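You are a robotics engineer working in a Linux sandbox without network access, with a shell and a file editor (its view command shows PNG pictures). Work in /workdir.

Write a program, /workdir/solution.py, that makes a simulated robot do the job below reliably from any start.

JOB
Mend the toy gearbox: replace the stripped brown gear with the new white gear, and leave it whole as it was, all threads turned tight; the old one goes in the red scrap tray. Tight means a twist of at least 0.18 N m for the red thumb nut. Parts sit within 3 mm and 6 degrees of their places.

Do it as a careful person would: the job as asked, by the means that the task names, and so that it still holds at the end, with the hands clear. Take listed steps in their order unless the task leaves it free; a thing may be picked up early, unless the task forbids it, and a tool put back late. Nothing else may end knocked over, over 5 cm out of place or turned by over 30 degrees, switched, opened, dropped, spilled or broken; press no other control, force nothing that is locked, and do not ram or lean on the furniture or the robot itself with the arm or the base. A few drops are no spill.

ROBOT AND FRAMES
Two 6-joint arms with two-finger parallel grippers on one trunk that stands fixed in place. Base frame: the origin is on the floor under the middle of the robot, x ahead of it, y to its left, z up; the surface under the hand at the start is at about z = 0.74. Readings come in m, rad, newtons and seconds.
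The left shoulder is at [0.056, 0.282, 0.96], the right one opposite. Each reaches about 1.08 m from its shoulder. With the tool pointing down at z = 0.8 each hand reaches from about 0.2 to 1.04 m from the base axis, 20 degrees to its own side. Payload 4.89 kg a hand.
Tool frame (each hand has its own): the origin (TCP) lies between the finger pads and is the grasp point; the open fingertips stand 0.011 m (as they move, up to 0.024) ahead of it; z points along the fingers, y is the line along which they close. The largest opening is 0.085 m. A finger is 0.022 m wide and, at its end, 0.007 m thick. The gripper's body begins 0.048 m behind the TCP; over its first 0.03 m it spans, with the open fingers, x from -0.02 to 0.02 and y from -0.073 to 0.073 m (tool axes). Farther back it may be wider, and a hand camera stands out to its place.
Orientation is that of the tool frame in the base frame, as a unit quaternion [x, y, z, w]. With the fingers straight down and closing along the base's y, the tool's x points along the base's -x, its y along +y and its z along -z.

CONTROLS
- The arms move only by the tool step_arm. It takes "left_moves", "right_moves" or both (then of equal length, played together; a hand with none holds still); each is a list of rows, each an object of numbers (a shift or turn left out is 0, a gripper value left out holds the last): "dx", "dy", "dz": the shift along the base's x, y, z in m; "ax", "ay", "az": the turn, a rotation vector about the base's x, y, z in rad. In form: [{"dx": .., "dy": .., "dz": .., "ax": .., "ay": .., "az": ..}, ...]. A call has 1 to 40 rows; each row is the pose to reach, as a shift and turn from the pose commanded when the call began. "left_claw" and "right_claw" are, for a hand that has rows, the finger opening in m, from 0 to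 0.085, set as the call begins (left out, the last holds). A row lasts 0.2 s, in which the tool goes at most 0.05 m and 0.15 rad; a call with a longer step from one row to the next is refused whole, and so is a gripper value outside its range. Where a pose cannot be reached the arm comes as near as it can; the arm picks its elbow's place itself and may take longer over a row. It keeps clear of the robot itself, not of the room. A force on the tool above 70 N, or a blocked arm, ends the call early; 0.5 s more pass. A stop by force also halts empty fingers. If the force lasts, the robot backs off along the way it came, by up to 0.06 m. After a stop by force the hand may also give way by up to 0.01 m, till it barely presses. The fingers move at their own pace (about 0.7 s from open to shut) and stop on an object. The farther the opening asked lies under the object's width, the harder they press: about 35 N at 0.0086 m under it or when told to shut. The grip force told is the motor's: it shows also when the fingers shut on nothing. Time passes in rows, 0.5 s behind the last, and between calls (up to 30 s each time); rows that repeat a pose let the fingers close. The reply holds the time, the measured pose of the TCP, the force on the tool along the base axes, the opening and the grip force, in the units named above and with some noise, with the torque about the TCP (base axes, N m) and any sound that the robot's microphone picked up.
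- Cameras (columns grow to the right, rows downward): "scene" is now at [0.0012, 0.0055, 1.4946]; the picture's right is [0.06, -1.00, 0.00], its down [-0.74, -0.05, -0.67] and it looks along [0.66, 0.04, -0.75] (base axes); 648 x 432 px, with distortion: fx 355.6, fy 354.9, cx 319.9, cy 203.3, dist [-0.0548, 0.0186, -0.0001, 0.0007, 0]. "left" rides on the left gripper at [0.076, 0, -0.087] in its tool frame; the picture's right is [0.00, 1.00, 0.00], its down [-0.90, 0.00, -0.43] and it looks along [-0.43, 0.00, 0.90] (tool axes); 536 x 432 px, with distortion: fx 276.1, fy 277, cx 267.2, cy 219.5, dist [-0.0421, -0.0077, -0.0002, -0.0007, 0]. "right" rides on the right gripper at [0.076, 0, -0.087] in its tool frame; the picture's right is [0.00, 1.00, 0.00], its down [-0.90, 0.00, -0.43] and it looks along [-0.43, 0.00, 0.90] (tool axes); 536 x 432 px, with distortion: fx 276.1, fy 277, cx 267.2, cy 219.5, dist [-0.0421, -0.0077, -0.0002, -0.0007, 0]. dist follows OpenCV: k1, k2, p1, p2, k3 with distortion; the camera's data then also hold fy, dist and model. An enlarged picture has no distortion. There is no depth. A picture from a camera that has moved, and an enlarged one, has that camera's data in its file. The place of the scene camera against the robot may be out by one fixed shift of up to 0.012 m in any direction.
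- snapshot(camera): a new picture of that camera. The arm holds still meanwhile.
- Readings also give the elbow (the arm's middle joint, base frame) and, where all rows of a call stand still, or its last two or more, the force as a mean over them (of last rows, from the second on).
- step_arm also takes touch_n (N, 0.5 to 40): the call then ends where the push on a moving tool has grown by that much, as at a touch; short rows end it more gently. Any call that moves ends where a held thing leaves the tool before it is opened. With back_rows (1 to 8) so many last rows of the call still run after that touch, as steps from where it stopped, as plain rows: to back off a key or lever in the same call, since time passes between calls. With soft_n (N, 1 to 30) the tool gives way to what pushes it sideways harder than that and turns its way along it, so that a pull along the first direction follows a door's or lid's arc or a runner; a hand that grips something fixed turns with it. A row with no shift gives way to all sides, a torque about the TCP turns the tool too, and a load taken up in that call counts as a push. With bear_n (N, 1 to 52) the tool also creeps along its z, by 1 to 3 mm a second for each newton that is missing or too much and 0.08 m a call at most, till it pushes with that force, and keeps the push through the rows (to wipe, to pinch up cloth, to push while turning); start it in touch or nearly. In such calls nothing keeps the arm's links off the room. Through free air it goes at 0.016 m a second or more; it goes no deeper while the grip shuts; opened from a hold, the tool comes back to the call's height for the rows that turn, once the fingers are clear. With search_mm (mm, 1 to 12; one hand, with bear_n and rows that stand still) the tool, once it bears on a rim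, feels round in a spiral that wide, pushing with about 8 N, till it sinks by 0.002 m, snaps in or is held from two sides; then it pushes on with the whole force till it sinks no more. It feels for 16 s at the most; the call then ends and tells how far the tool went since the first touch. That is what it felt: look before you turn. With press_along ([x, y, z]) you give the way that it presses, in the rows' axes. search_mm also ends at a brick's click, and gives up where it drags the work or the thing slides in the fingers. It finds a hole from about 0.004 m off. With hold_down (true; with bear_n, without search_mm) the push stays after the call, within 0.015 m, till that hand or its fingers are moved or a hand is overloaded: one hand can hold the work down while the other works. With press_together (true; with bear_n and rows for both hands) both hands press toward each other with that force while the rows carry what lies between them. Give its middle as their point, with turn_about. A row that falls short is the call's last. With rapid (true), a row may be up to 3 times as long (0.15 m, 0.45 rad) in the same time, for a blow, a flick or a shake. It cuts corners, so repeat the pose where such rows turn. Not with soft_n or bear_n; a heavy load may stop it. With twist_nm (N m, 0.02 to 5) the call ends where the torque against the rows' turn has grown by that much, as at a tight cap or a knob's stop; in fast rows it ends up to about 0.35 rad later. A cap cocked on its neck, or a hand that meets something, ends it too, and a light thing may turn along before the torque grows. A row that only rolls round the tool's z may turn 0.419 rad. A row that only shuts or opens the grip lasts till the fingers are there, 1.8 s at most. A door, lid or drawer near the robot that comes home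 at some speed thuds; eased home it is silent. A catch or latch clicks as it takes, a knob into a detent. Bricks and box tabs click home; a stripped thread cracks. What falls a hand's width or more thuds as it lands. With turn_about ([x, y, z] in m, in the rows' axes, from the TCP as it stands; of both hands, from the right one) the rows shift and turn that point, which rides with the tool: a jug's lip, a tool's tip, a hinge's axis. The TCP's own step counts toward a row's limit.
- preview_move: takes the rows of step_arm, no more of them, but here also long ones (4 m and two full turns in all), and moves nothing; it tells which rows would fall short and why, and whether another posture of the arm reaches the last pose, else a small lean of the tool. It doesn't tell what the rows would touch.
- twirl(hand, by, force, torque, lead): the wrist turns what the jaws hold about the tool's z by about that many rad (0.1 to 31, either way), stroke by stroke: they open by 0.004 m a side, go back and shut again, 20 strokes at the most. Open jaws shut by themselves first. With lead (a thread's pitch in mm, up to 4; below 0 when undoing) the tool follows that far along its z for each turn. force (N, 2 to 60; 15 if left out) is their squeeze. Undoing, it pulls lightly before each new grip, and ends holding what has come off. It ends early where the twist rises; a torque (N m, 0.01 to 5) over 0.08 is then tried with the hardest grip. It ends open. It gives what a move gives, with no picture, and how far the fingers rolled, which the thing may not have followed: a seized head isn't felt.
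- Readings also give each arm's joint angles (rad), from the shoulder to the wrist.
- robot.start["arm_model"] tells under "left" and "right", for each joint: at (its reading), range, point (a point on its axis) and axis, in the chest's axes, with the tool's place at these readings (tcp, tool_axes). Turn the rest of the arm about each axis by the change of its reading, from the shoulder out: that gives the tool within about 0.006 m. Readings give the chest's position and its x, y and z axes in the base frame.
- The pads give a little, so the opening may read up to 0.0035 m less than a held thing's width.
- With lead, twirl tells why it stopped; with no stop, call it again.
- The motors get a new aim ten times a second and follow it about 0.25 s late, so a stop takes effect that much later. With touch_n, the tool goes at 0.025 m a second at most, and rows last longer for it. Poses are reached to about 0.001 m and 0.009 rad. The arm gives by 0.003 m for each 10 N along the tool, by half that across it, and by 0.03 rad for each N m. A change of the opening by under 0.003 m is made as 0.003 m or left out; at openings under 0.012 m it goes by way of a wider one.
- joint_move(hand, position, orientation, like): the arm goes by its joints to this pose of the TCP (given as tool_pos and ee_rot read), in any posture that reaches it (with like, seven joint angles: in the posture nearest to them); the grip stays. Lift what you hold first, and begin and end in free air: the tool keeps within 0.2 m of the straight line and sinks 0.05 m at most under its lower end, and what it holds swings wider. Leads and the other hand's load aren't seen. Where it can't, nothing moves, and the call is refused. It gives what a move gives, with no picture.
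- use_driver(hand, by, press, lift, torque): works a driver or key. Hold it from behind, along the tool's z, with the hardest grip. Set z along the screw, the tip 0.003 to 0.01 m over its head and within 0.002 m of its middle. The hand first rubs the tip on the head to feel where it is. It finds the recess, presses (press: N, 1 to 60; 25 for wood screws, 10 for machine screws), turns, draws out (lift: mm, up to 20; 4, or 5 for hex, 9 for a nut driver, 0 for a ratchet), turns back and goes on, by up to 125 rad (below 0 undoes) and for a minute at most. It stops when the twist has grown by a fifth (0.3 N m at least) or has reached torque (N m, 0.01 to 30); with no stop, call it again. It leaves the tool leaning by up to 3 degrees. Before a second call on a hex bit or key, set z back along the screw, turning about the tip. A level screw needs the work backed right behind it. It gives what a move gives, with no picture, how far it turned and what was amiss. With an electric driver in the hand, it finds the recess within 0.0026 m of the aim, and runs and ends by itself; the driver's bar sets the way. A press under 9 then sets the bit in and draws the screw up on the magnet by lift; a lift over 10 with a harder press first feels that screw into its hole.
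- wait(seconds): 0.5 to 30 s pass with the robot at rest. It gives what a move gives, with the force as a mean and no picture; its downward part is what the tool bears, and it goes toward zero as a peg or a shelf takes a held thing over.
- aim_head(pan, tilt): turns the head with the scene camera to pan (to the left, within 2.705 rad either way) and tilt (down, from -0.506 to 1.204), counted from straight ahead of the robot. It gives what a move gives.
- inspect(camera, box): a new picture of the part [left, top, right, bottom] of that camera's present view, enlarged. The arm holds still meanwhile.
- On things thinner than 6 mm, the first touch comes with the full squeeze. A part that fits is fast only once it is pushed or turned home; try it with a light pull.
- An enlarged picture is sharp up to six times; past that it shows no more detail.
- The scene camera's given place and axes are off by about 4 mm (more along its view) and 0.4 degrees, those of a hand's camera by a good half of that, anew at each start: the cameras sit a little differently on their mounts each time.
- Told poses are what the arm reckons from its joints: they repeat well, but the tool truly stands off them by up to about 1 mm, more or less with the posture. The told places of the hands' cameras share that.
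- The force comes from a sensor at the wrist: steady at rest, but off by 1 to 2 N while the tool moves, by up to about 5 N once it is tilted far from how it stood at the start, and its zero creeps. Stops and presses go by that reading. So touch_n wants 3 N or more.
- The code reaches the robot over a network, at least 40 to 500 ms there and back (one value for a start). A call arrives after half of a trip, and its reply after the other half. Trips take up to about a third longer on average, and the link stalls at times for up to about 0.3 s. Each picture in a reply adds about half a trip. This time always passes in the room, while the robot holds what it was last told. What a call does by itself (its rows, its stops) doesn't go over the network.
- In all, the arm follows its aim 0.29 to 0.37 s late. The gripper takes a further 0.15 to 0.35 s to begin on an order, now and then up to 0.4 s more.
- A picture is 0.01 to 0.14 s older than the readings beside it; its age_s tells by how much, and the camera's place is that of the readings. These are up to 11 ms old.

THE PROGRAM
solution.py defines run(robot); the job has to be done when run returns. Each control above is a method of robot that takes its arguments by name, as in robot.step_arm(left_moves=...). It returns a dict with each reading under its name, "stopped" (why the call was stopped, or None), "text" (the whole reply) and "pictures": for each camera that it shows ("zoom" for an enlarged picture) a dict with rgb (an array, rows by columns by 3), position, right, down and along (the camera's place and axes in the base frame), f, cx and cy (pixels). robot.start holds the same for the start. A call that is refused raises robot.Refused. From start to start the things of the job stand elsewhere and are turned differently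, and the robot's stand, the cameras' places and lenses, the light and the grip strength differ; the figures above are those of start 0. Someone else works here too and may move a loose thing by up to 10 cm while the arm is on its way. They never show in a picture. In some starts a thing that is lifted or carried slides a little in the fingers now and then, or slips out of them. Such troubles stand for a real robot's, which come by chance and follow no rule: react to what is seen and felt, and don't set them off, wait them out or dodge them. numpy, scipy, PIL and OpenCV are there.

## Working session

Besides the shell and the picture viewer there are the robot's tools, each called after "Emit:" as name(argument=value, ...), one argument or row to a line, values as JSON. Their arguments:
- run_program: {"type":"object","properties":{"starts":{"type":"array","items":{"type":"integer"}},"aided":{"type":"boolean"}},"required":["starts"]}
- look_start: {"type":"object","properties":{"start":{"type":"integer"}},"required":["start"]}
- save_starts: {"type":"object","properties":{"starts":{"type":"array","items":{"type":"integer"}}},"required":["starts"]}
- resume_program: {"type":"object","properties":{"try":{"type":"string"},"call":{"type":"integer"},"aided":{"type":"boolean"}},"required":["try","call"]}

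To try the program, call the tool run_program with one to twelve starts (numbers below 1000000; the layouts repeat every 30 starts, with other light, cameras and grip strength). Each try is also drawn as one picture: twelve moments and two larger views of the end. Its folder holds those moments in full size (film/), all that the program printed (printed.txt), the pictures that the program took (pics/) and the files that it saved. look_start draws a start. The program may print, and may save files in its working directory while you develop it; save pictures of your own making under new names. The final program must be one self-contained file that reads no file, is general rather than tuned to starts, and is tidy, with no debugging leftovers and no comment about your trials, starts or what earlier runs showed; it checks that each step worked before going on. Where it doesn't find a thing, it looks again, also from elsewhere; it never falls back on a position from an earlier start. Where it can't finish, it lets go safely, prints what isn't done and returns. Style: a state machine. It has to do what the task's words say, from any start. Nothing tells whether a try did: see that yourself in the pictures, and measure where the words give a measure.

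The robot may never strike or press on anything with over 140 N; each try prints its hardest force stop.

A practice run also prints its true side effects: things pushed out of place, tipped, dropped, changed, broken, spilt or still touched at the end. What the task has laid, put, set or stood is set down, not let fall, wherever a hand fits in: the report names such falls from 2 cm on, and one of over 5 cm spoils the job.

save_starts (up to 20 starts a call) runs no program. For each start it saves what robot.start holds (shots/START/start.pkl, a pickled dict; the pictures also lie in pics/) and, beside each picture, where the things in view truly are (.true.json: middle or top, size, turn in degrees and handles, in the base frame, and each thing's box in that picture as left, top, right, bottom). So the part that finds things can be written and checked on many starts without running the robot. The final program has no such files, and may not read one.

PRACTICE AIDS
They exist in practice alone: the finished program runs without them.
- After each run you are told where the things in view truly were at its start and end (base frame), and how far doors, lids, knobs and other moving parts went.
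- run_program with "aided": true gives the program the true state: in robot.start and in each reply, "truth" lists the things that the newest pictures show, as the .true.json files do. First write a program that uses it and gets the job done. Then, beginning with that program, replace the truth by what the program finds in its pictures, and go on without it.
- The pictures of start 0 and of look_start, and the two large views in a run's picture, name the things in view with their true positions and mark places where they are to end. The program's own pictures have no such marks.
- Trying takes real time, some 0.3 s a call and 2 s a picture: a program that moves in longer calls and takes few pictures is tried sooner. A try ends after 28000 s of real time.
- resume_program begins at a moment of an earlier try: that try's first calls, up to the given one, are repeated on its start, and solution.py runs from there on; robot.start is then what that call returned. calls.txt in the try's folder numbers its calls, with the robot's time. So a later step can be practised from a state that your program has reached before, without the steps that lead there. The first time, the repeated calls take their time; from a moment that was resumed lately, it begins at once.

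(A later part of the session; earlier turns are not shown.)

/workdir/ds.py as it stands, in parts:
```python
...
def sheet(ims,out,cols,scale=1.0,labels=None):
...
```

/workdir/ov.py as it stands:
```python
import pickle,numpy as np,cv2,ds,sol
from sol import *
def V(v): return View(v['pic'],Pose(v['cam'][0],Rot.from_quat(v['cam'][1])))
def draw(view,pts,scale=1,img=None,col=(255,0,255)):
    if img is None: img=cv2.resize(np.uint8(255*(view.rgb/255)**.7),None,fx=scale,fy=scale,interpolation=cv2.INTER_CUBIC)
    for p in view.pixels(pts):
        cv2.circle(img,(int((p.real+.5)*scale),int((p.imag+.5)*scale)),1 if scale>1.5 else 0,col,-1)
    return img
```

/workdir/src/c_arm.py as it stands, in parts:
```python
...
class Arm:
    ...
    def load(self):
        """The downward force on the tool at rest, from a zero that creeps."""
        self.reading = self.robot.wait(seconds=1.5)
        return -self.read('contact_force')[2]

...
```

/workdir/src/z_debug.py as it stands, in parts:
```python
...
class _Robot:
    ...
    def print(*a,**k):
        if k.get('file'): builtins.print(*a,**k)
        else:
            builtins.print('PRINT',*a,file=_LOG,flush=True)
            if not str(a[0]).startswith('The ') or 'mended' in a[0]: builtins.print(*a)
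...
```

Emit:
run_program(
  starts=[2,3,7,8,9,10,13,15,16,17,18,20],
  aided=true,
)

```text
start 2: the program ran to its end; ended at 399 s after 125 calls; force stops 0; side effects: none; picture: runs/020_start2/film.png
truly, at the start (base frame, m): gearbox case middle [0.772, 0.02, 0.776], turned -90.0 degrees; new white gear middle [0.727, -0.169, 0.751], turned -167.0 degrees; orange gear middle [0.772, -0.009, 0.759], turned -90.0 degrees; green gear middle [0.772, -0.042, 0.762], turned -90.0 degrees; blue gear middle [0.772, 0.02, 0.768], turned -90.0 degrees; clear bridge middle [0.772, 0.02, 0.791], turned -90.0 degrees; red thumb nut middle [0.772, 0.02, 0.803], turned -90.0 degrees; stripped brown gear middle [0.772, 0.053, 0.763], turned -90.0 degrees; scrap tray top [0.671, 0.21, 0.744], turned -68.0 degrees; red lamp lens middle [0.637, -0.355, 0.747], turned -90.0 degrees; circuit board middle [0.752, -0.345, 0.748], turned 0.0 degrees; green power button middle [0.637, -0.41, 0.752], turned -90.0 degrees; red scrap tray middle [0.671, 0.21, 0.752], turned -68.0 degrees; handset case middle [0.647, -0.53, 0.748], turned -90.0 degrees; handset cover middle [0.877, -0.53, 0.76], turned -90.0 degrees
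truly, at the end (base frame, m): gearbox case middle [0.772, 0.02, 0.776], turned -90.0 degrees; new white gear middle [0.731, 0.028, 0.757], turned 1.0 degrees; orange gear middle [0.772, -0.009, 0.759], turned -90.0 degrees; green gear middle [0.772, -0.042, 0.762], turned -90.0 degrees; blue gear middle [0.691, 0.018, 0.757], turned -57.0 degrees; clear bridge middle [0.626, 0.02, 0.745], turned -90.0 degrees; red thumb nut middle [0.667, 0.02, 0.747], turned 79.0 degrees; stripped brown gear middle [0.708, 0.069, 0.751], turned -104.0 degrees; scrap tray top [0.671, 0.21, 0.744], turned -68.0 degrees; circuit board middle [0.752, -0.345, 0.748], turned 0.0 degrees; red lamp lens middle [0.637, -0.355, 0.747], turned -90.0 degrees; red scrap tray middle [0.671, 0.21, 0.752], turned -68.0 degrees; gearbox leaflet middle [1.066, -0.024, 0.873], turned -75.0 degrees; green power button middle [0.637, -0.41, 0.752], turned -90.0 degrees

start 3: the program ran to its end; ended at 479 s after 130 calls; force stops 0; side effects: gearbox worn was dropped, not set down; picture: runs/020_start3/film.png
truly, at the start (base frame, m): gearbox case middle [0.722, -0.13, 0.776], turned -90.0 degrees; new white gear middle [0.642, -0.178, 0.751], turned 13.0 degrees; orange gear middle [0.722, -0.158, 0.759], turned -90.0 degrees; green gear middle [0.722, -0.191, 0.762], turned -90.0 degrees; blue gear middle [0.722, -0.13, 0.768], turned -90.0 degrees; clear bridge middle [0.722, -0.13, 0.791], turned -90.0 degrees; red thumb nut middle [0.722, -0.13, 0.803], turned -90.0 degrees; stripped brown gear middle [0.722, -0.096, 0.763], turned -90.0 degrees; scrap tray top [0.604, 0.02, 0.744], turned -87.0 degrees; red scrap tray middle [0.604, 0.02, 0.752], turned -87.0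 degrees; red lamp lens middle [0.587, -0.505, 0.747], turned -90.0 degrees; green power button middle [0.587, -0.56, 0.752], turned -90.0 degrees; circuit board middle [0.702, -0.495, 0.748], turned 0.0 degrees; handset case middle [0.597, -0.68, 0.748], turned -90.0 degrees
truly, at the end (base frame, m): gearbox case middle [0.723, -0.13, 0.776], turned -90.0 degrees; new white gear middle [0.651, -0.05, 0.753], turned 104.0 degrees; orange gear middle [0.723, -0.158, 0.759], turned -90.0 degrees; green gear middle [0.723, -0.191, 0.762], turned -90.0 degrees; blue gear middle [0.593, 0.042, 0.762], turned 108.0 degrees; clear bridge middle [0.606, -0.174, 0.745], turned -91.0 degrees; red thumb nut middle [0.646, -0.183, 0.747], turned -77.0 degrees; stripped brown gear middle [0.611, -0.055, 0.751], turned 120.0 degrees; scrap tray top [0.604, 0.02, 0.744], turned -87.0 degrees; red scrap tray middle [0.604, 0.02, 0.752], turned -87.0 degrees; gearbox leaflet middle [0.973, -0.136, 0.873], turned -103.0 degrees

start 7: the program ran to its end; ended at 409 s after 120 calls; force stops 0; side effects: none; picture: runs/020_start7/film.png
truly, at the start (base frame, m): gearbox case middle [0.822, -0.13, 0.776], turned -90.0 degrees; new white gear middle [0.757, -0.325, 0.751], turned -96.0 degrees; orange gear middle [0.822, -0.158, 0.759], turned -90.0 degrees; green gear middle [0.822, -0.191, 0.762], turned -90.0 degrees; blue gear middle [0.822, -0.13, 0.768], turned -90.0 degrees; clear bridge middle [0.822, -0.13, 0.791], turned -90.0 degrees; red thumb nut middle [0.822, -0.13, 0.803], turned -90.0 degrees; stripped brown gear middle [0.822, -0.096, 0.763], turned -90.0 degrees; scrap tray top [0.704, -0.024, 0.744], turned -117.0 degrees;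 red lamp lens middle [0.687, -0.505, 0.747], turned -90.0 degrees; red scrap tray middle [0.704, -0.024, 0.752], turned -117.0 degrees; green power button middle [0.687, -0.56, 0.752], turned -90.0 degrees; circuit board middle [0.802, -0.495, 0.748], turned 0.0 degrees
truly, at the end (base frame, m): gearbox case middle [0.822, -0.13, 0.776], turned -90.0 degrees; new white gear middle [0.799, -0.128, 0.768], turned -118.0 degrees; orange gear middle [0.822, -0.159, 0.759], turned -90.0 degrees; green gear middle [0.822, -0.192, 0.762], turned -90.0 degrees; blue gear middle [0.767, -0.135, 0.757], turned -88.0 degrees; clear bridge middle [0.752, -0.106, 0.748], turned -102.0 degrees; red thumb nut middle [0.709, -0.128, 0.747], turned 95.0 degrees; stripped brown gear middle [0.822, -0.096, 0.763], turned -90.0 degrees; scrap tray top [0.698, -0.022, 0.744], turned -113.0 degrees; gearbox leaflet middle [1.004, -0.21, 0.873], turned -91.0 degrees; red scrap tray middle [0.698, -0.022, 0.752], turned -113.0 degrees; circuit board middle [0.802, -0.495, 0.748], turned 0.0 degrees; red lamp lens middle [0.687, -0.505, 0.747], turned -90.0 degrees; green power button middle [0.687, -0.56, 0.752], turned -90.0 degrees

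start 8: the program ran to its end; ended at 456 s after 136 calls; force stops 0; side effects: none; picture: runs/020_start8/film.png
truly, at the start (base frame, m): gearbox case middle [0.772, -0.08, 0.776], turned -90.0 degrees; new white gear middle [0.676, -0.313, 0.751], turned -125.0 degrees; orange gear middle [0.772, -0.108, 0.759], turned -90.0 degrees; green gear middle [0.772, -0.141, 0.762], turned -90.0 degrees; blue gear middle [0.772, -0.08, 0.768], turned -90.0 degrees; clear bridge middle [0.772, -0.08, 0.791], turned -90.0 degrees; red thumb nut middle [0.772, -0.08, 0.803], turned -90.0 degrees; stripped brown gear middle [0.772, -0.046, 0.763], turned -90.0 degrees; scrap tray top [0.628, 0.018, 0.744], turned -87.0 degrees; red lamp lens middle [0.637, -0.455, 0.747], turned -90.0 degrees; green power button middle [0.637, -0.51, 0.752], turned -90.0 degrees; circuit board middle [0.752, -0.445, 0.748], turned 0.0 degrees; red scrap tray middle [0.628, 0.018, 0.752], turned -87.0 degrees; handset case middle [0.647, -0.63, 0.748], turned -90.0 degrees
truly, at the end (base frame, m): gearbox case middle [0.772, -0.08, 0.776], turned -90.0 degrees; new white gear middle [0.721, -0.074, 0.758], turned -49.0 degrees; orange gear middle [0.772, -0.109, 0.759], turned -90.0 degrees; green gear middle [0.772, -0.142, 0.762], turned -90.0 degrees; blue gear middle [0.725, -0.122, 0.761], turned -116.0 degrees; clear bridge middle [0.686, -0.094, 0.753], turned -115.0 degrees; red thumb nut middle [0.674, -0.063, 0.747], turned 92.0 degrees; stripped brown gear middle [0.754, -0.064, 0.767], turned -153.0 degrees; scrap tray top [0.628, 0.018, 0.744], turned -87.0 degrees; red scrap tray middle [0.628, 0.018, 0.752], turned -87.0 degrees; gearbox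 leaflet middle [0.996, -0.091, 0.873], turned -101.0 degrees; circuit board middle [0.752, -0.445, 0.748], turned 0.0 degrees; red lamp lens middle [0.637, -0.455, 0.747], turned -90.0 degrees

start 9: the program ran to its end; ended at 281 s after 63 calls; force stops 0; side effects: none; picture: runs/020_start9/film.png
truly, at the start (base frame, m): gearbox case middle [0.722, -0.13, 0.776], turned -90.0 degrees; new white gear middle [0.727, 0.041, 0.751], turned 163.0 degrees; orange gear middle [0.722, -0.159, 0.759], turned -90.0 degrees; green gear middle [0.722, -0.192, 0.762], turned -90.0 degrees; blue gear middle [0.722, -0.13, 0.768], turned -90.0 degrees; clear bridge middle [0.722, -0.13, 0.791], turned -90.0 degrees; red thumb nut middle [0.722, -0.13, 0.803], turned -90.0 degrees; stripped brown gear middle [0.722, -0.097, 0.763], turned -90.0 degrees; scrap tray top [0.601, -0.191, 0.744], turned 84.0 degrees; red lamp lens middle [0.587, -0.505, 0.747], turned -90.0 degrees; green power button middle [0.587, -0.56, 0.752], turned -90.0 degrees; circuit board middle [0.702, -0.495, 0.748], turned 0.0 degrees; red scrap tray middle [0.601, -0.191, 0.752], turned 84.0 degrees; handset case middle [0.597, -0.68, 0.748], turned -90.0 degrees
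truly, at the end (base frame, m): gearbox case middle [0.722, -0.13, 0.776], turned -90.0 degrees; new white gear middle [0.727, 0.041, 0.751], turned 163.0 degrees; orange gear middle [0.723, -0.158, 0.759], turned -90.0 degrees; green gear middle [0.723, -0.192, 0.762], turned -90.0 degrees; blue gear middle [0.722, -0.13, 0.768], turned -90.0 degrees; clear bridge middle [0.723, -0.13, 0.791], turned -90.0 degrees; red thumb nut middle [0.634, -0.136, 0.754], turned -94.0 degrees; stripped brown gear middle [0.722, -0.096, 0.763], turned -90.0 degrees; scrap tray top [0.603, -0.197, 0.744], turned 84.0 degrees; red scrap tray middle [0.603, -0.197, 0.752], turned 84.0 degrees; gearbox leaflet middle [0.977, -0.223, 0.873], turned -83.0 degrees; circuit board middle [0.702, -0.495, 0.748], turned 0.0 degrees
Traceback (most recent call last):
  File "solution.py", line 1142, in _script
    tool=hand_at(spot.at+(0.07 if a<1.4 else 0.17)*UP,PI/2).nudged(0,[a,0,0]); arm.move(tool.nudged((m.table+0.2-tool.at[2])*UP)); arm.move(tool)
                                                                                                                                   ~~~~~~~~^^^^^^
  File "solution.py", line 463, in move
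    raise Setback(stop or 'the hand did not get there')
<run_path>.Setback: the hand did not get there

During handling of the above exception, another exception occurred:

Traceback (most recent call last):
  File "solution.py", line 1097, in run
    _script(m) if '_script' in globals() else m.run()
    ~~~~~~~^^^
  File "solution.py", line 1152, in _script
    log('FAILED',part.name,e); m.held=None; arm.grip(0.06); arm.move(arm.pose.nudged(0.05*UP))
                                                            ~~~~~~~~^^^^^^^^^^^^^^^^^^^^^^^^^^
  File "solution.py", line 463, in move
    raise Setback(stop or 'the hand did not get there')
<run_path>.Setback: the hand did not get there

start 10: the program ran to its end; ended at 422 s after 131 calls; force stops 0; side effects: none; picture: runs/020_start10/film.png
truly, at the start (base frame, m): gearbox case middle [0.772, -0.13, 0.776], turned -90.0 degrees; new white gear middle [0.635, -0.227, 0.751], turned -58.0 degrees; orange gear middle [0.772, -0.158, 0.759], turned -90.0 degrees; green gear middle [0.772, -0.191, 0.762], turned -90.0 degrees; blue gear middle [0.772, -0.13, 0.768], turned -90.0 degrees; clear bridge middle [0.772, -0.13, 0.791], turned -90.0 degrees; red thumb nut middle [0.772, -0.13, 0.803], turned -90.0 degrees; stripped brown gear middle [0.772, -0.096, 0.763], turned -90.0 degrees; scrap tray top [0.629, -0.013, 0.744], turned -98.0 degrees; red lamp lens middle [0.637, -0.505, 0.747], turned -90.0 degrees; red scrap tray middle [0.629, -0.013, 0.752], turned -98.0 degrees; green power button middle [0.637, -0.56, 0.752], turned -90.0 degrees; circuit board middle [0.752, -0.495, 0.748], turned 0.0 degrees; handset case middle [0.647, -0.68, 0.748], turned -90.0 degrees
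truly, at the end (base frame, m): gearbox case middle [0.772, -0.13, 0.776], turned -90.0 degrees; new white gear middle [0.731, -0.094, 0.765], turned -71.0 degrees; orange gear middle [0.771, -0.158, 0.759], turned -90.0 degrees; green gear middle [0.771, -0.191, 0.762], turned -90.0 degrees; blue gear middle [0.727, -0.145, 0.764], turned -91.0 degrees; clear bridge middle [0.714, -0.111, 0.745], turned -91.0 degrees; red thumb nut middle [0.678, -0.128, 0.747], turned 87.0 degrees; stripped brown gear middle [0.677, -0.094, 0.758], turned -79.0 degrees; scrap tray top [0.629, -0.013, 0.744], turned -98.0 degrees; red scrap tray middle [0.629, -0.013, 0.752], turned -98.0 degrees; gearbox leaflet middle [1.029, -0.129, 0.873], turned -85.0 degrees; circuit board middle [0.752, -0.495, 0.748], turned 0.0 degrees

start 13: the program ran to its end; ended at 420 s after 125 calls; force stops 0; side effects: none; picture: runs/020_start13/film.png
truly, at the start (base frame, m): gearbox case middle [0.772, -0.13, 0.776], turned -90.0 degrees; new white gear middle [0.693, -0.073, 0.751], turned 100.0 degrees; orange gear middle [0.772, -0.159, 0.759], turned -90.0 degrees; green gear middle [0.772, -0.192, 0.762], turned -90.0 degrees; blue gear middle [0.772, -0.13, 0.768], turned -90.0 degrees; clear bridge middle [0.772, -0.13, 0.791], turned -90.0 degrees; red thumb nut middle [0.772, -0.13, 0.803], turned -90.0 degrees; stripped brown gear middle [0.772, -0.097, 0.763], turned -90.0 degrees; scrap tray top [0.684, 0.058, 0.744], turned -84.0 degrees; red scrap tray middle [0.684, 0.058, 0.752], turned -84.0 degrees; red lamp lens middle [0.637, -0.505, 0.747], turned -90.0 degrees; green power button middle [0.637, -0.56, 0.752], turned -90.0 degrees
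truly, at the end (base frame, m): gearbox case middle [0.772, -0.13, 0.776], turned -90.0 degrees; new white gear middle [0.683, -0.096, 0.753], turned -111.0 degrees; orange gear middle [0.772, -0.158, 0.759], turned -90.0 degrees; green gear middle [0.772, -0.191, 0.762], turned -90.0 degrees; blue gear middle [0.713, -0.132, 0.757], turned -113.0 degrees; clear bridge middle [0.624, -0.13, 0.745], turned -90.0 degrees; red thumb nut middle [0.677, -0.144, 0.747], turned 90.0 degrees; stripped brown gear middle [0.75, -0.101, 0.766], turned -100.0 degrees; scrap tray top [0.684, 0.058, 0.744], turned -84.0 degrees; red scrap tray middle [0.684, 0.058, 0.752], turned -84.0 degrees; gearbox leaflet middle [0.999, -0.171, 0.873], turned -92.0 degrees; red lamp lens middle [0.637, -0.505, 0.747], turned -90.0 degrees; circuit board middle [0.752, -0.495, 0.748], turned 0.0 degrees; green power button middle [0.637, -0.56, 0.752], turned -90.0 degrees

start 15: the program ran to its end; ended at 391 s after 125 calls; force stops 0; side effects: none; picture: runs/020_start15/film.png
truly, at the start (base frame, m): gearbox case middle [0.672, -0.08, 0.776], turned -90.0 degrees; new white gear middle [0.559, -0.302, 0.751], turned -16.0 degrees; orange gear middle [0.672, -0.109, 0.759], turned -90.0 degrees; green gear middle [0.672, -0.142, 0.762], turned -90.0 degrees; blue gear middle [0.672, -0.08, 0.768], turned -90.0 degrees; clear bridge middle [0.672, -0.08, 0.791], turned -90.0 degrees; red thumb nut middle [0.672, -0.08, 0.803], turned -90.0 degrees; stripped brown gear middle [0.672, -0.047, 0.763], turned -90.0 degrees; scrap tray top [0.569, 0.11, 0.744], turned -103.0 degrees; red scrap tray middle [0.569, 0.11, 0.752], turned -103.0 degrees; red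 lamp lens middle [0.537, -0.455, 0.747], turned -90.0 degrees; circuit board middle [0.652, -0.445, 0.748], turned 0.0 degrees; green power button middle [0.537, -0.51, 0.752], turned -90.0 degrees
truly, at the end (base frame, m): gearbox case middle [0.672, -0.081, 0.776], turned -90.0 degrees; new white gear middle [0.651, -0.038, 0.766], turned -37.0 degrees; orange gear middle [0.672, -0.109, 0.759], turned -90.0 degrees; green gear middle [0.672, -0.142, 0.762], turned -89.0 degrees; blue gear middle [0.657, -0.108, 0.775], turned -89.0 degrees; clear bridge middle [0.522, -0.08, 0.745], turned -90.0 degrees; red thumb nut middle [0.576, -0.081, 0.747], turned 75.0 degrees; stripped brown gear middle [0.594, -0.046, 0.751], turned -168.0 degrees; scrap tray top [0.569, 0.11, 0.744], turned -103.0 degrees; red scrap tray middle [0.569, 0.11, 0.752], turned -103.0 degrees; gearbox leaflet middle [0.952, -0.149, 0.873], turned -95.0 degrees; circuit board middle [0.652, -0.445, 0.748], turned 0.0 degrees; green power button middle [0.537, -0.51, 0.752], turned -90.0 degrees

start 16: the program ran to its end; ended at 432 s after 125 calls; force stops 0; side effects: gearbox worn was dropped, not set down; picture: runs/020_start16/film.png
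truly, at the start (base frame, m): gearbox case middle [0.672, -0.13, 0.776], turned -90.0 degrees; new white gear middle [0.654, -0.302, 0.751], turned 176.0 degrees; orange gear middle [0.672, -0.158, 0.759], turned -90.0 degrees; green gear middle [0.672, -0.191, 0.762], turned -90.0 degrees; blue gear middle [0.672, -0.13, 0.768], turned -90.0 degrees; clear bridge middle [0.672, -0.13, 0.791], turned -90.0 degrees; red thumb nut middle [0.672, -0.13, 0.803], turned -90.0 degrees; stripped brown gear middle [0.672, -0.096, 0.763], turned -90.0 degrees; scrap tray top [0.69, 0.077, 0.744], turned -84.0 degrees; circuit board middle [0.652, -0.495, 0.748], turned 0.0 degrees; red lamp lens middle [0.537, -0.505, 0.747], turned -90.0 degrees; green power button middle [0.537, -0.56, 0.752], turned -90.0 degrees; red scrap tray middle [0.69, 0.077, 0.752], turned -84.0 degrees; handset case middle [0.547, -0.68, 0.748], turned -90.0 degrees; handset cover middle [0.777, -0.68, 0.76], turned -90.0 degrees
truly, at the end (base frame, m): gearbox case middle [0.672, -0.13, 0.776], turned -90.0 degrees; new white gear middle [0.662, -0.104, 0.765], turned -159.0 degrees; orange gear middle [0.672, -0.159, 0.759], turned -90.0 degrees; green gear middle [0.672, -0.192, 0.762], turned -90.0 degrees; blue gear middle [0.586, -0.113, 0.757], turned 149.0 degrees; clear bridge middle [0.525, -0.129, 0.745], turned -90.0 degrees; red thumb nut middle [0.579, -0.138, 0.747], turned 93.0 degrees; stripped brown gear middle [0.623, -0.074, 0.759], turned -90.0 degrees; scrap tray top [0.69, 0.077, 0.744], turned -84.0 degrees; gearbox leaflet middle [0.937, -0.152, 0.873], turned -80.0 degrees; circuit board middle [0.652, -0.495, 0.748], turned 0.0 degrees; red scrap tray middle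 [0.69, 0.077, 0.752], turned -84.0 degrees; green power button middle [0.537, -0.56, 0.752], turned -90.0 degrees

start 17: the program ran to its end; ended at 461 s after 133 calls; force stops 0; side effects: gearbox worn was dropped, not set down; picture: runs/020_start17/film.png
truly, at the start (base frame, m): gearbox case middle [0.822, -0.08, 0.776], turned -90.0 degrees; new white gear middle [0.796, -0.262, 0.751], turned 102.0 degrees; orange gear middle [0.822, -0.108, 0.759], turned -90.0 degrees; green gear middle [0.822, -0.141, 0.762], turned -90.0 degrees; blue gear middle [0.822, -0.08, 0.768], turned -90.0 degrees; clear bridge middle [0.822, -0.08, 0.791], turned -90.0 degrees; red thumb nut middle [0.822, -0.08, 0.803], turned -90.0 degrees; stripped brown gear middle [0.822, -0.046, 0.763], turned -90.0 degrees; scrap tray top [0.711, 0.058, 0.744], turned -90.0 degrees; red lamp lens middle [0.687, -0.455, 0.747], turned -90.0 degrees; green power button middle [0.687, -0.51, 0.752], turned -90.0 degrees; red scrap tray middle [0.711, 0.058, 0.752], turned -90.0 degrees; circuit board middle [0.802, -0.445, 0.748], turned 0.0 degrees; handset case middle [0.697, -0.63, 0.748], turned -90.0 degrees
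truly, at the end (base frame, m): gearbox case middle [0.823, -0.08, 0.776], turned -90.0 degrees; new white gear middle [0.718, -0.22, 0.751], turned -34.0 degrees; orange gear middle [0.823, -0.108, 0.759], turned -90.0 degrees; green gear middle [0.823, -0.141, 0.762], turned -90.0 degrees; blue gear middle [0.726, -0.032, 0.757], turned -163.0 degrees; clear bridge middle [0.688, -0.128, 0.745], turned -93.0 degrees; red thumb nut middle [0.753, -0.054, 0.747], turned -97.0 degrees; stripped brown gear middle [0.726, -0.114, 0.751], turned 75.0 degrees; scrap tray top [0.711, 0.059, 0.744], turned -89.0 degrees; red lamp lens middle [0.687, -0.455, 0.747], turned -90.0 degrees; circuit board middle [0.802, -0.445, 0.748], turned 0.0 degrees; green power button middle [0.687, -0.51, 0.752], turned -90.0 degrees; handset case middle [0.697, -0.63, 0.748], turned -90.0 degrees; handset cover middle [0.927, -0.63, 0.76], turned -90.0 degrees; red scrap tray middle [0.711, 0.059, 0.752], turned -89.0 degrees

start 18: the program ran to its end; ended at 435 s after 130 calls; force stops 0; side effects: gearbox blue on the floor; gearbox worn was dropped, not set down; picture: runs/020_start18/film.png
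truly, at the start (base frame, m): gearbox case middle [0.772, -0.08, 0.776], turned -90.0 degrees; new white gear middle [0.699, -0.264, 0.751], turned 97.0 degrees; orange gear middle [0.772, -0.109, 0.759], turned -90.0 degrees; green gear middle [0.772, -0.142, 0.762], turned -90.0 degrees; blue gear middle [0.772, -0.08, 0.768], turned -90.0 degrees; clear bridge middle [0.772, -0.08, 0.791], turned -90.0 degrees; red thumb nut middle [0.772, -0.08, 0.803], turned -90.0 degrees; stripped brown gear middle [0.772, -0.047, 0.763], turned -90.0 degrees; scrap tray top [0.657, -0.005, 0.744], turned 61.0 degrees; red lamp lens middle [0.637, -0.455, 0.747], turned -90.0 degrees; green power button middle [0.637, -0.51, 0.752], turned -90.0 degrees; circuit board middle [0.752, -0.445, 0.748], turned 0.0 degrees; handset case middle [0.647, -0.63, 0.748], turned -90.0 degrees; red scrap tray middle [0.657, -0.005, 0.752], turned 61.0 degrees
truly, at the end (base frame, m): gearbox case middle [0.773, -0.079, 0.776], turned -90.0 degrees; new white gear middle [0.727, 0.121, 0.751], turned -94.0 degrees; orange gear middle [0.773, -0.108, 0.759], turned -88.0 degrees; green gear middle [0.773, -0.141, 0.762], turned -89.0 degrees; blue gear middle [0.51, 0.651, 0.016], turned 164.0 degrees; clear bridge middle [0.636, -0.185, 0.751], turned -88.0 degrees; red thumb nut middle [0.674, -0.153, 0.747], turned 97.0 degrees; stripped brown gear middle [0.741, 0.183, 0.753], turned -22.0 degrees; scrap tray top [0.657, -0.005, 0.744], turned 61.0 degrees; red scrap tray middle [0.657, -0.005, 0.752], turned 61.0 degrees; gearbox leaflet middle [0.97, -0.075, 0.873], turned -74.0 degrees

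start 20: the program ran to its end; ended at 428 s after 139 calls; force stops 1, the hardest at 70 N; side effects: none; picture: runs/020_start20/film.png
truly, at the start (base frame, m): gearbox case middle [0.672, -0.13, 0.776], turned -90.0 degrees; new white gear middle [0.577, -0.295, 0.751], turned -10.0 degrees; orange gear middle [0.672, -0.159, 0.759], turned -90.0 degrees; green gear middle [0.672, -0.192, 0.762], turned -90.0 degrees; blue gear middle [0.672, -0.13, 0.768], turned -90.0 degrees; clear bridge middle [0.672, -0.13, 0.791], turned -90.0 degrees; red thumb nut middle [0.672, -0.13, 0.803], turned -90.0 degrees; stripped brown gear middle [0.672, -0.097, 0.763], turned -90.0 degrees; scrap tray top [0.53, 0.068, 0.744], turned -90.0 degrees; red scrap tray middle [0.53, 0.068, 0.752], turned -90.0 degrees; circuit board middle [0.652, -0.495, 0.748], turned 0.0 degrees; red lamp lens middle [0.537, -0.505, 0.747], turned -90.0 degrees; green power button middle [0.537, -0.56, 0.752], turned -90.0 degrees; handset case middle [0.547, -0.68, 0.748], turned -90.0 degrees; handset cover middle [0.777, -0.68, 0.76], turned -90.0 degrees
truly, at the end (base frame, m): gearbox case middle [0.672, -0.131, 0.776], turned -90.0 degrees; new white gear middle [0.675, 0.04, 0.751], turned 137.0 degrees; orange gear middle [0.672, -0.159, 0.759], turned -90.0 degrees; green gear middle [0.672, -0.192, 0.762], turned -90.0 degrees; blue gear middle [0.671, -0.13, 0.768], turned -90.0 degrees; clear bridge middle [0.671, -0.131, 0.791], turned -90.0 degrees; red thumb nut middle [0.576, -0.182, 0.747], turned -92.0 degrees; stripped brown gear middle [0.671, -0.097, 0.763], turned -90.0 degrees; scrap tray top [0.53, 0.068, 0.744], turned -90.0 degrees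; red scrap tray middle [0.53, 0.068, 0.752], turned -90.0 degrees; gearbox leaflet middle [0.965, -0.157, 0.873], turned -79.0 degrees
```

```bash
cd /workdir && grep -hE "MODE|SAMPLE|FAILED" runs/020_*/log.txt | cut -c8-120; grep -hE "step_arm" runs/020_start9/log.txt | tail -5 | cut -c1-200;  grep -E "limit" -B3 runs/020_start20/log.txt | cut -c1-200
```

```text
MODE 7
SAMPLE box clear bridge [-55.72  18.62   8.  ] 16 -90.0
SAMPLE box blue gear [-44.72 -15.38  24.  ] 31 -92.0
SAMPLE box stripped brown gear [-94.72  35.62  18.  ] 21 -79.0
SAMPLE box new white gear [-40.72  35.62  25.  ] 11 -71.0
MODE 10
SAMPLE box blue gear [-57.99   3.02  17.7 ] 41 -105.0
SAMPLE box stripped brown gear [-21.99  30.02  26.7 ] 3 -99.0
SAMPLE box new white gear [-88.99  34.02  12.7 ] 132 -111.0
MODE 10
SAMPLE box blue gear [-13.7  -27.74  36.  ] 0 -89.0
SAMPLE box stripped brown gear [-77.7   34.26  12.  ] 180 -168.0
SAMPLE box new white gear [-20.7   42.26  27.  ] 9 -37.0
MODE 10
SAMPLE box blue gear [-85.68  16.66  16.8 ] 174 149.0
SAMPLE box stripped brown gear [-48.68  55.66  18.8 ] 25 -90.0
SAMPLE box new white gear [-9.68 25.66 24.8 ] 131 -159.0
MODE 3
FAILED red thumb nut the hand did not get there
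SAMPLE table clear bridge [-134.27  -48.18    4.7 ] 0 -93.0
FAILED blue gear the hand did not get there
FAILED stripped brown gear the hand did not get there
SAMPLE table new white gear [-104.27 -140.18   10.7 ] 0 -34.0
MODE 3
SAMPLE table red thumb nut [-97.9  -72.91   7.2 ] 180 97.0
SAMPLE table clear bridge [-132.9  -104.91   11.2 ] 90 -89.0
FAILED blue gear stopped in row 18 (right hand): the arm was blocked (forearm on something outside); the commande
FAILED stripped brown gear stopped in row 6 (right hand): the arm was blocked (forearm on something outside); the
FAILED new white gear stopped in row 6 (right hand): the arm was blocked; the commanded pose is now the measured 
MODE 10
SAMPLE box blue gear [-78.     1.04  16.3 ] 174 -55.0
SAMPLE box stripped brown gear [-64.    49.04  10.3 ] 0 -104.0
SAMPLE box new white gear [-41.     8.04  16.3 ] 180 1.0
MODE 2
FAILED red thumb nut stopped in row 6 (right hand): the force on the tool passed its limit at 70 N (the readings 
FAILED clear bridge stopped in row 5 (right hand): the held thing left the tool; the commanded pose is now the me
FAILED blue gear the blue gear sits badly in the fingers
FAILED stripped brown gear the stripped brown gear is not to be found
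SAMPLE table new white gear [  3.62 169.93  10.6 ] 0 137.0
MODE 3
SAMPLE table red thumb nut [-106.94  -52.24   11.2 ] 23 -75.0
SAMPLE table clear bridge [-163.94  -43.24   74.2 ] 46 -90.0
FAILED blue gear the hand did not get there
FAILED stripped brown gear the hand did not get there
FAILED new white gear the hand did not get there
MODE 8
SAMPLE box clear bridge [-68.8   22.97   8.4 ] 174 -102.0
SAMPLE box blue gear [-26.8    7.97  32.4 ] 0 -87.0
FAILED stripped brown gear the fingers met something at the stripped brown gear
SAMPLE box new white gear [-22.8    0.97  28.4 ] 17 -118.0
MODE 6
SAMPLE box red thumb nut [-79.87  15.43   5.9 ] 180 93.0
SAMPLE box clear bridge [-84.87 -15.57  11.9 ] 27 -115.0
SAMPLE box blue gear [-45.87 -33.57  19.9 ] 56 -110.0
SAMPLE box stripped brown gear [-17.87  15.43  25.9 ] 126 -153.0
SAMPLE box new white gear [-50.87   5.43  16.9 ] 134 -49.0
MODE 4
FAILED red thumb nut the hand did not get there
('FAILED',part.name,e); m.held=None; arm.grip(0.06); arm.move(arm.pose.nudged(0.05*UP))
 273.1       step_arm 12 {} [632.4 -85.7 939.2] F [0.2, -0.2, -0.7] w 26.1  
 276.5       step_arm 14 {} [632.  -86.  939.4] F [0.4, -1.5, -0.4] w 26.1  
 278.4       step_arm 6 {} [634.9 -86.8 816.5] F [-1.4, 4.4, 22.8] w 26.1  
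 279.8       step_arm 1 {'right_claw': 0.06} [634.9 -87.4 815.9] F [-0.6, 2.6, 22.0] w 59.7  
 280.9       step_arm 2 {} [632.8 -86.6 859.3] F [0.4, -1.7, -0.3] w 59.7  
 290.5       step_arm 12 {} [ 578.5 -129.9  940.3] F [0.5, 0.7, 0.2] w 26.0  
 294.4       step_arm 15 {} [ 579.4 -130.2  941.1] F [-2.0, 1.3, 1.9] w 26.0  
 297.0       step_arm 6 {} [ 579.3 -133.6  812.7] F [-1.8, 1.5, 3.3] w 26.0 stopped in row 6 (right hand): the force on the tool passed  
 297.0 FAILED red thumb nut stopped in row 6 (right hand): the force on the tool passed its limit at 70 N (the readings are from after the stop); the commanded pose is now the measured one
```

```bash
cd /workdir && cat > od.py <<'EOF'
import pickle,glob
from ov import *
def samples(pat='runs/020_*/samples.pkl'):
    out=[]
    for f in sorted(glob.glob(pat)):
        d=pickle.load(open(f.replace('samples','views'),'rb'))
        for s in pickle.load(open(f,'rb')):
            s['run']=f.split('/')[1];s['V']=[d['views'][i] for i in s['views']];s['W']=d['views'][s['wide']];s['grey']=d['grey'];s['table']=d['table'];s['bare']=d['bare'];out.append(s)
    return out
EOF
python3 - <<'EOF'
from od import *
S=samples();print(len(S))
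ds.sheet([255*(s['V'][0]['pic']['rgb']/255.)**.7 for s in S],'sheet.png',7,.45,['%d %s'%(i,s['truth']['tilt']) for i,s in enumerate(S)])
EOF
```

```text
31
```

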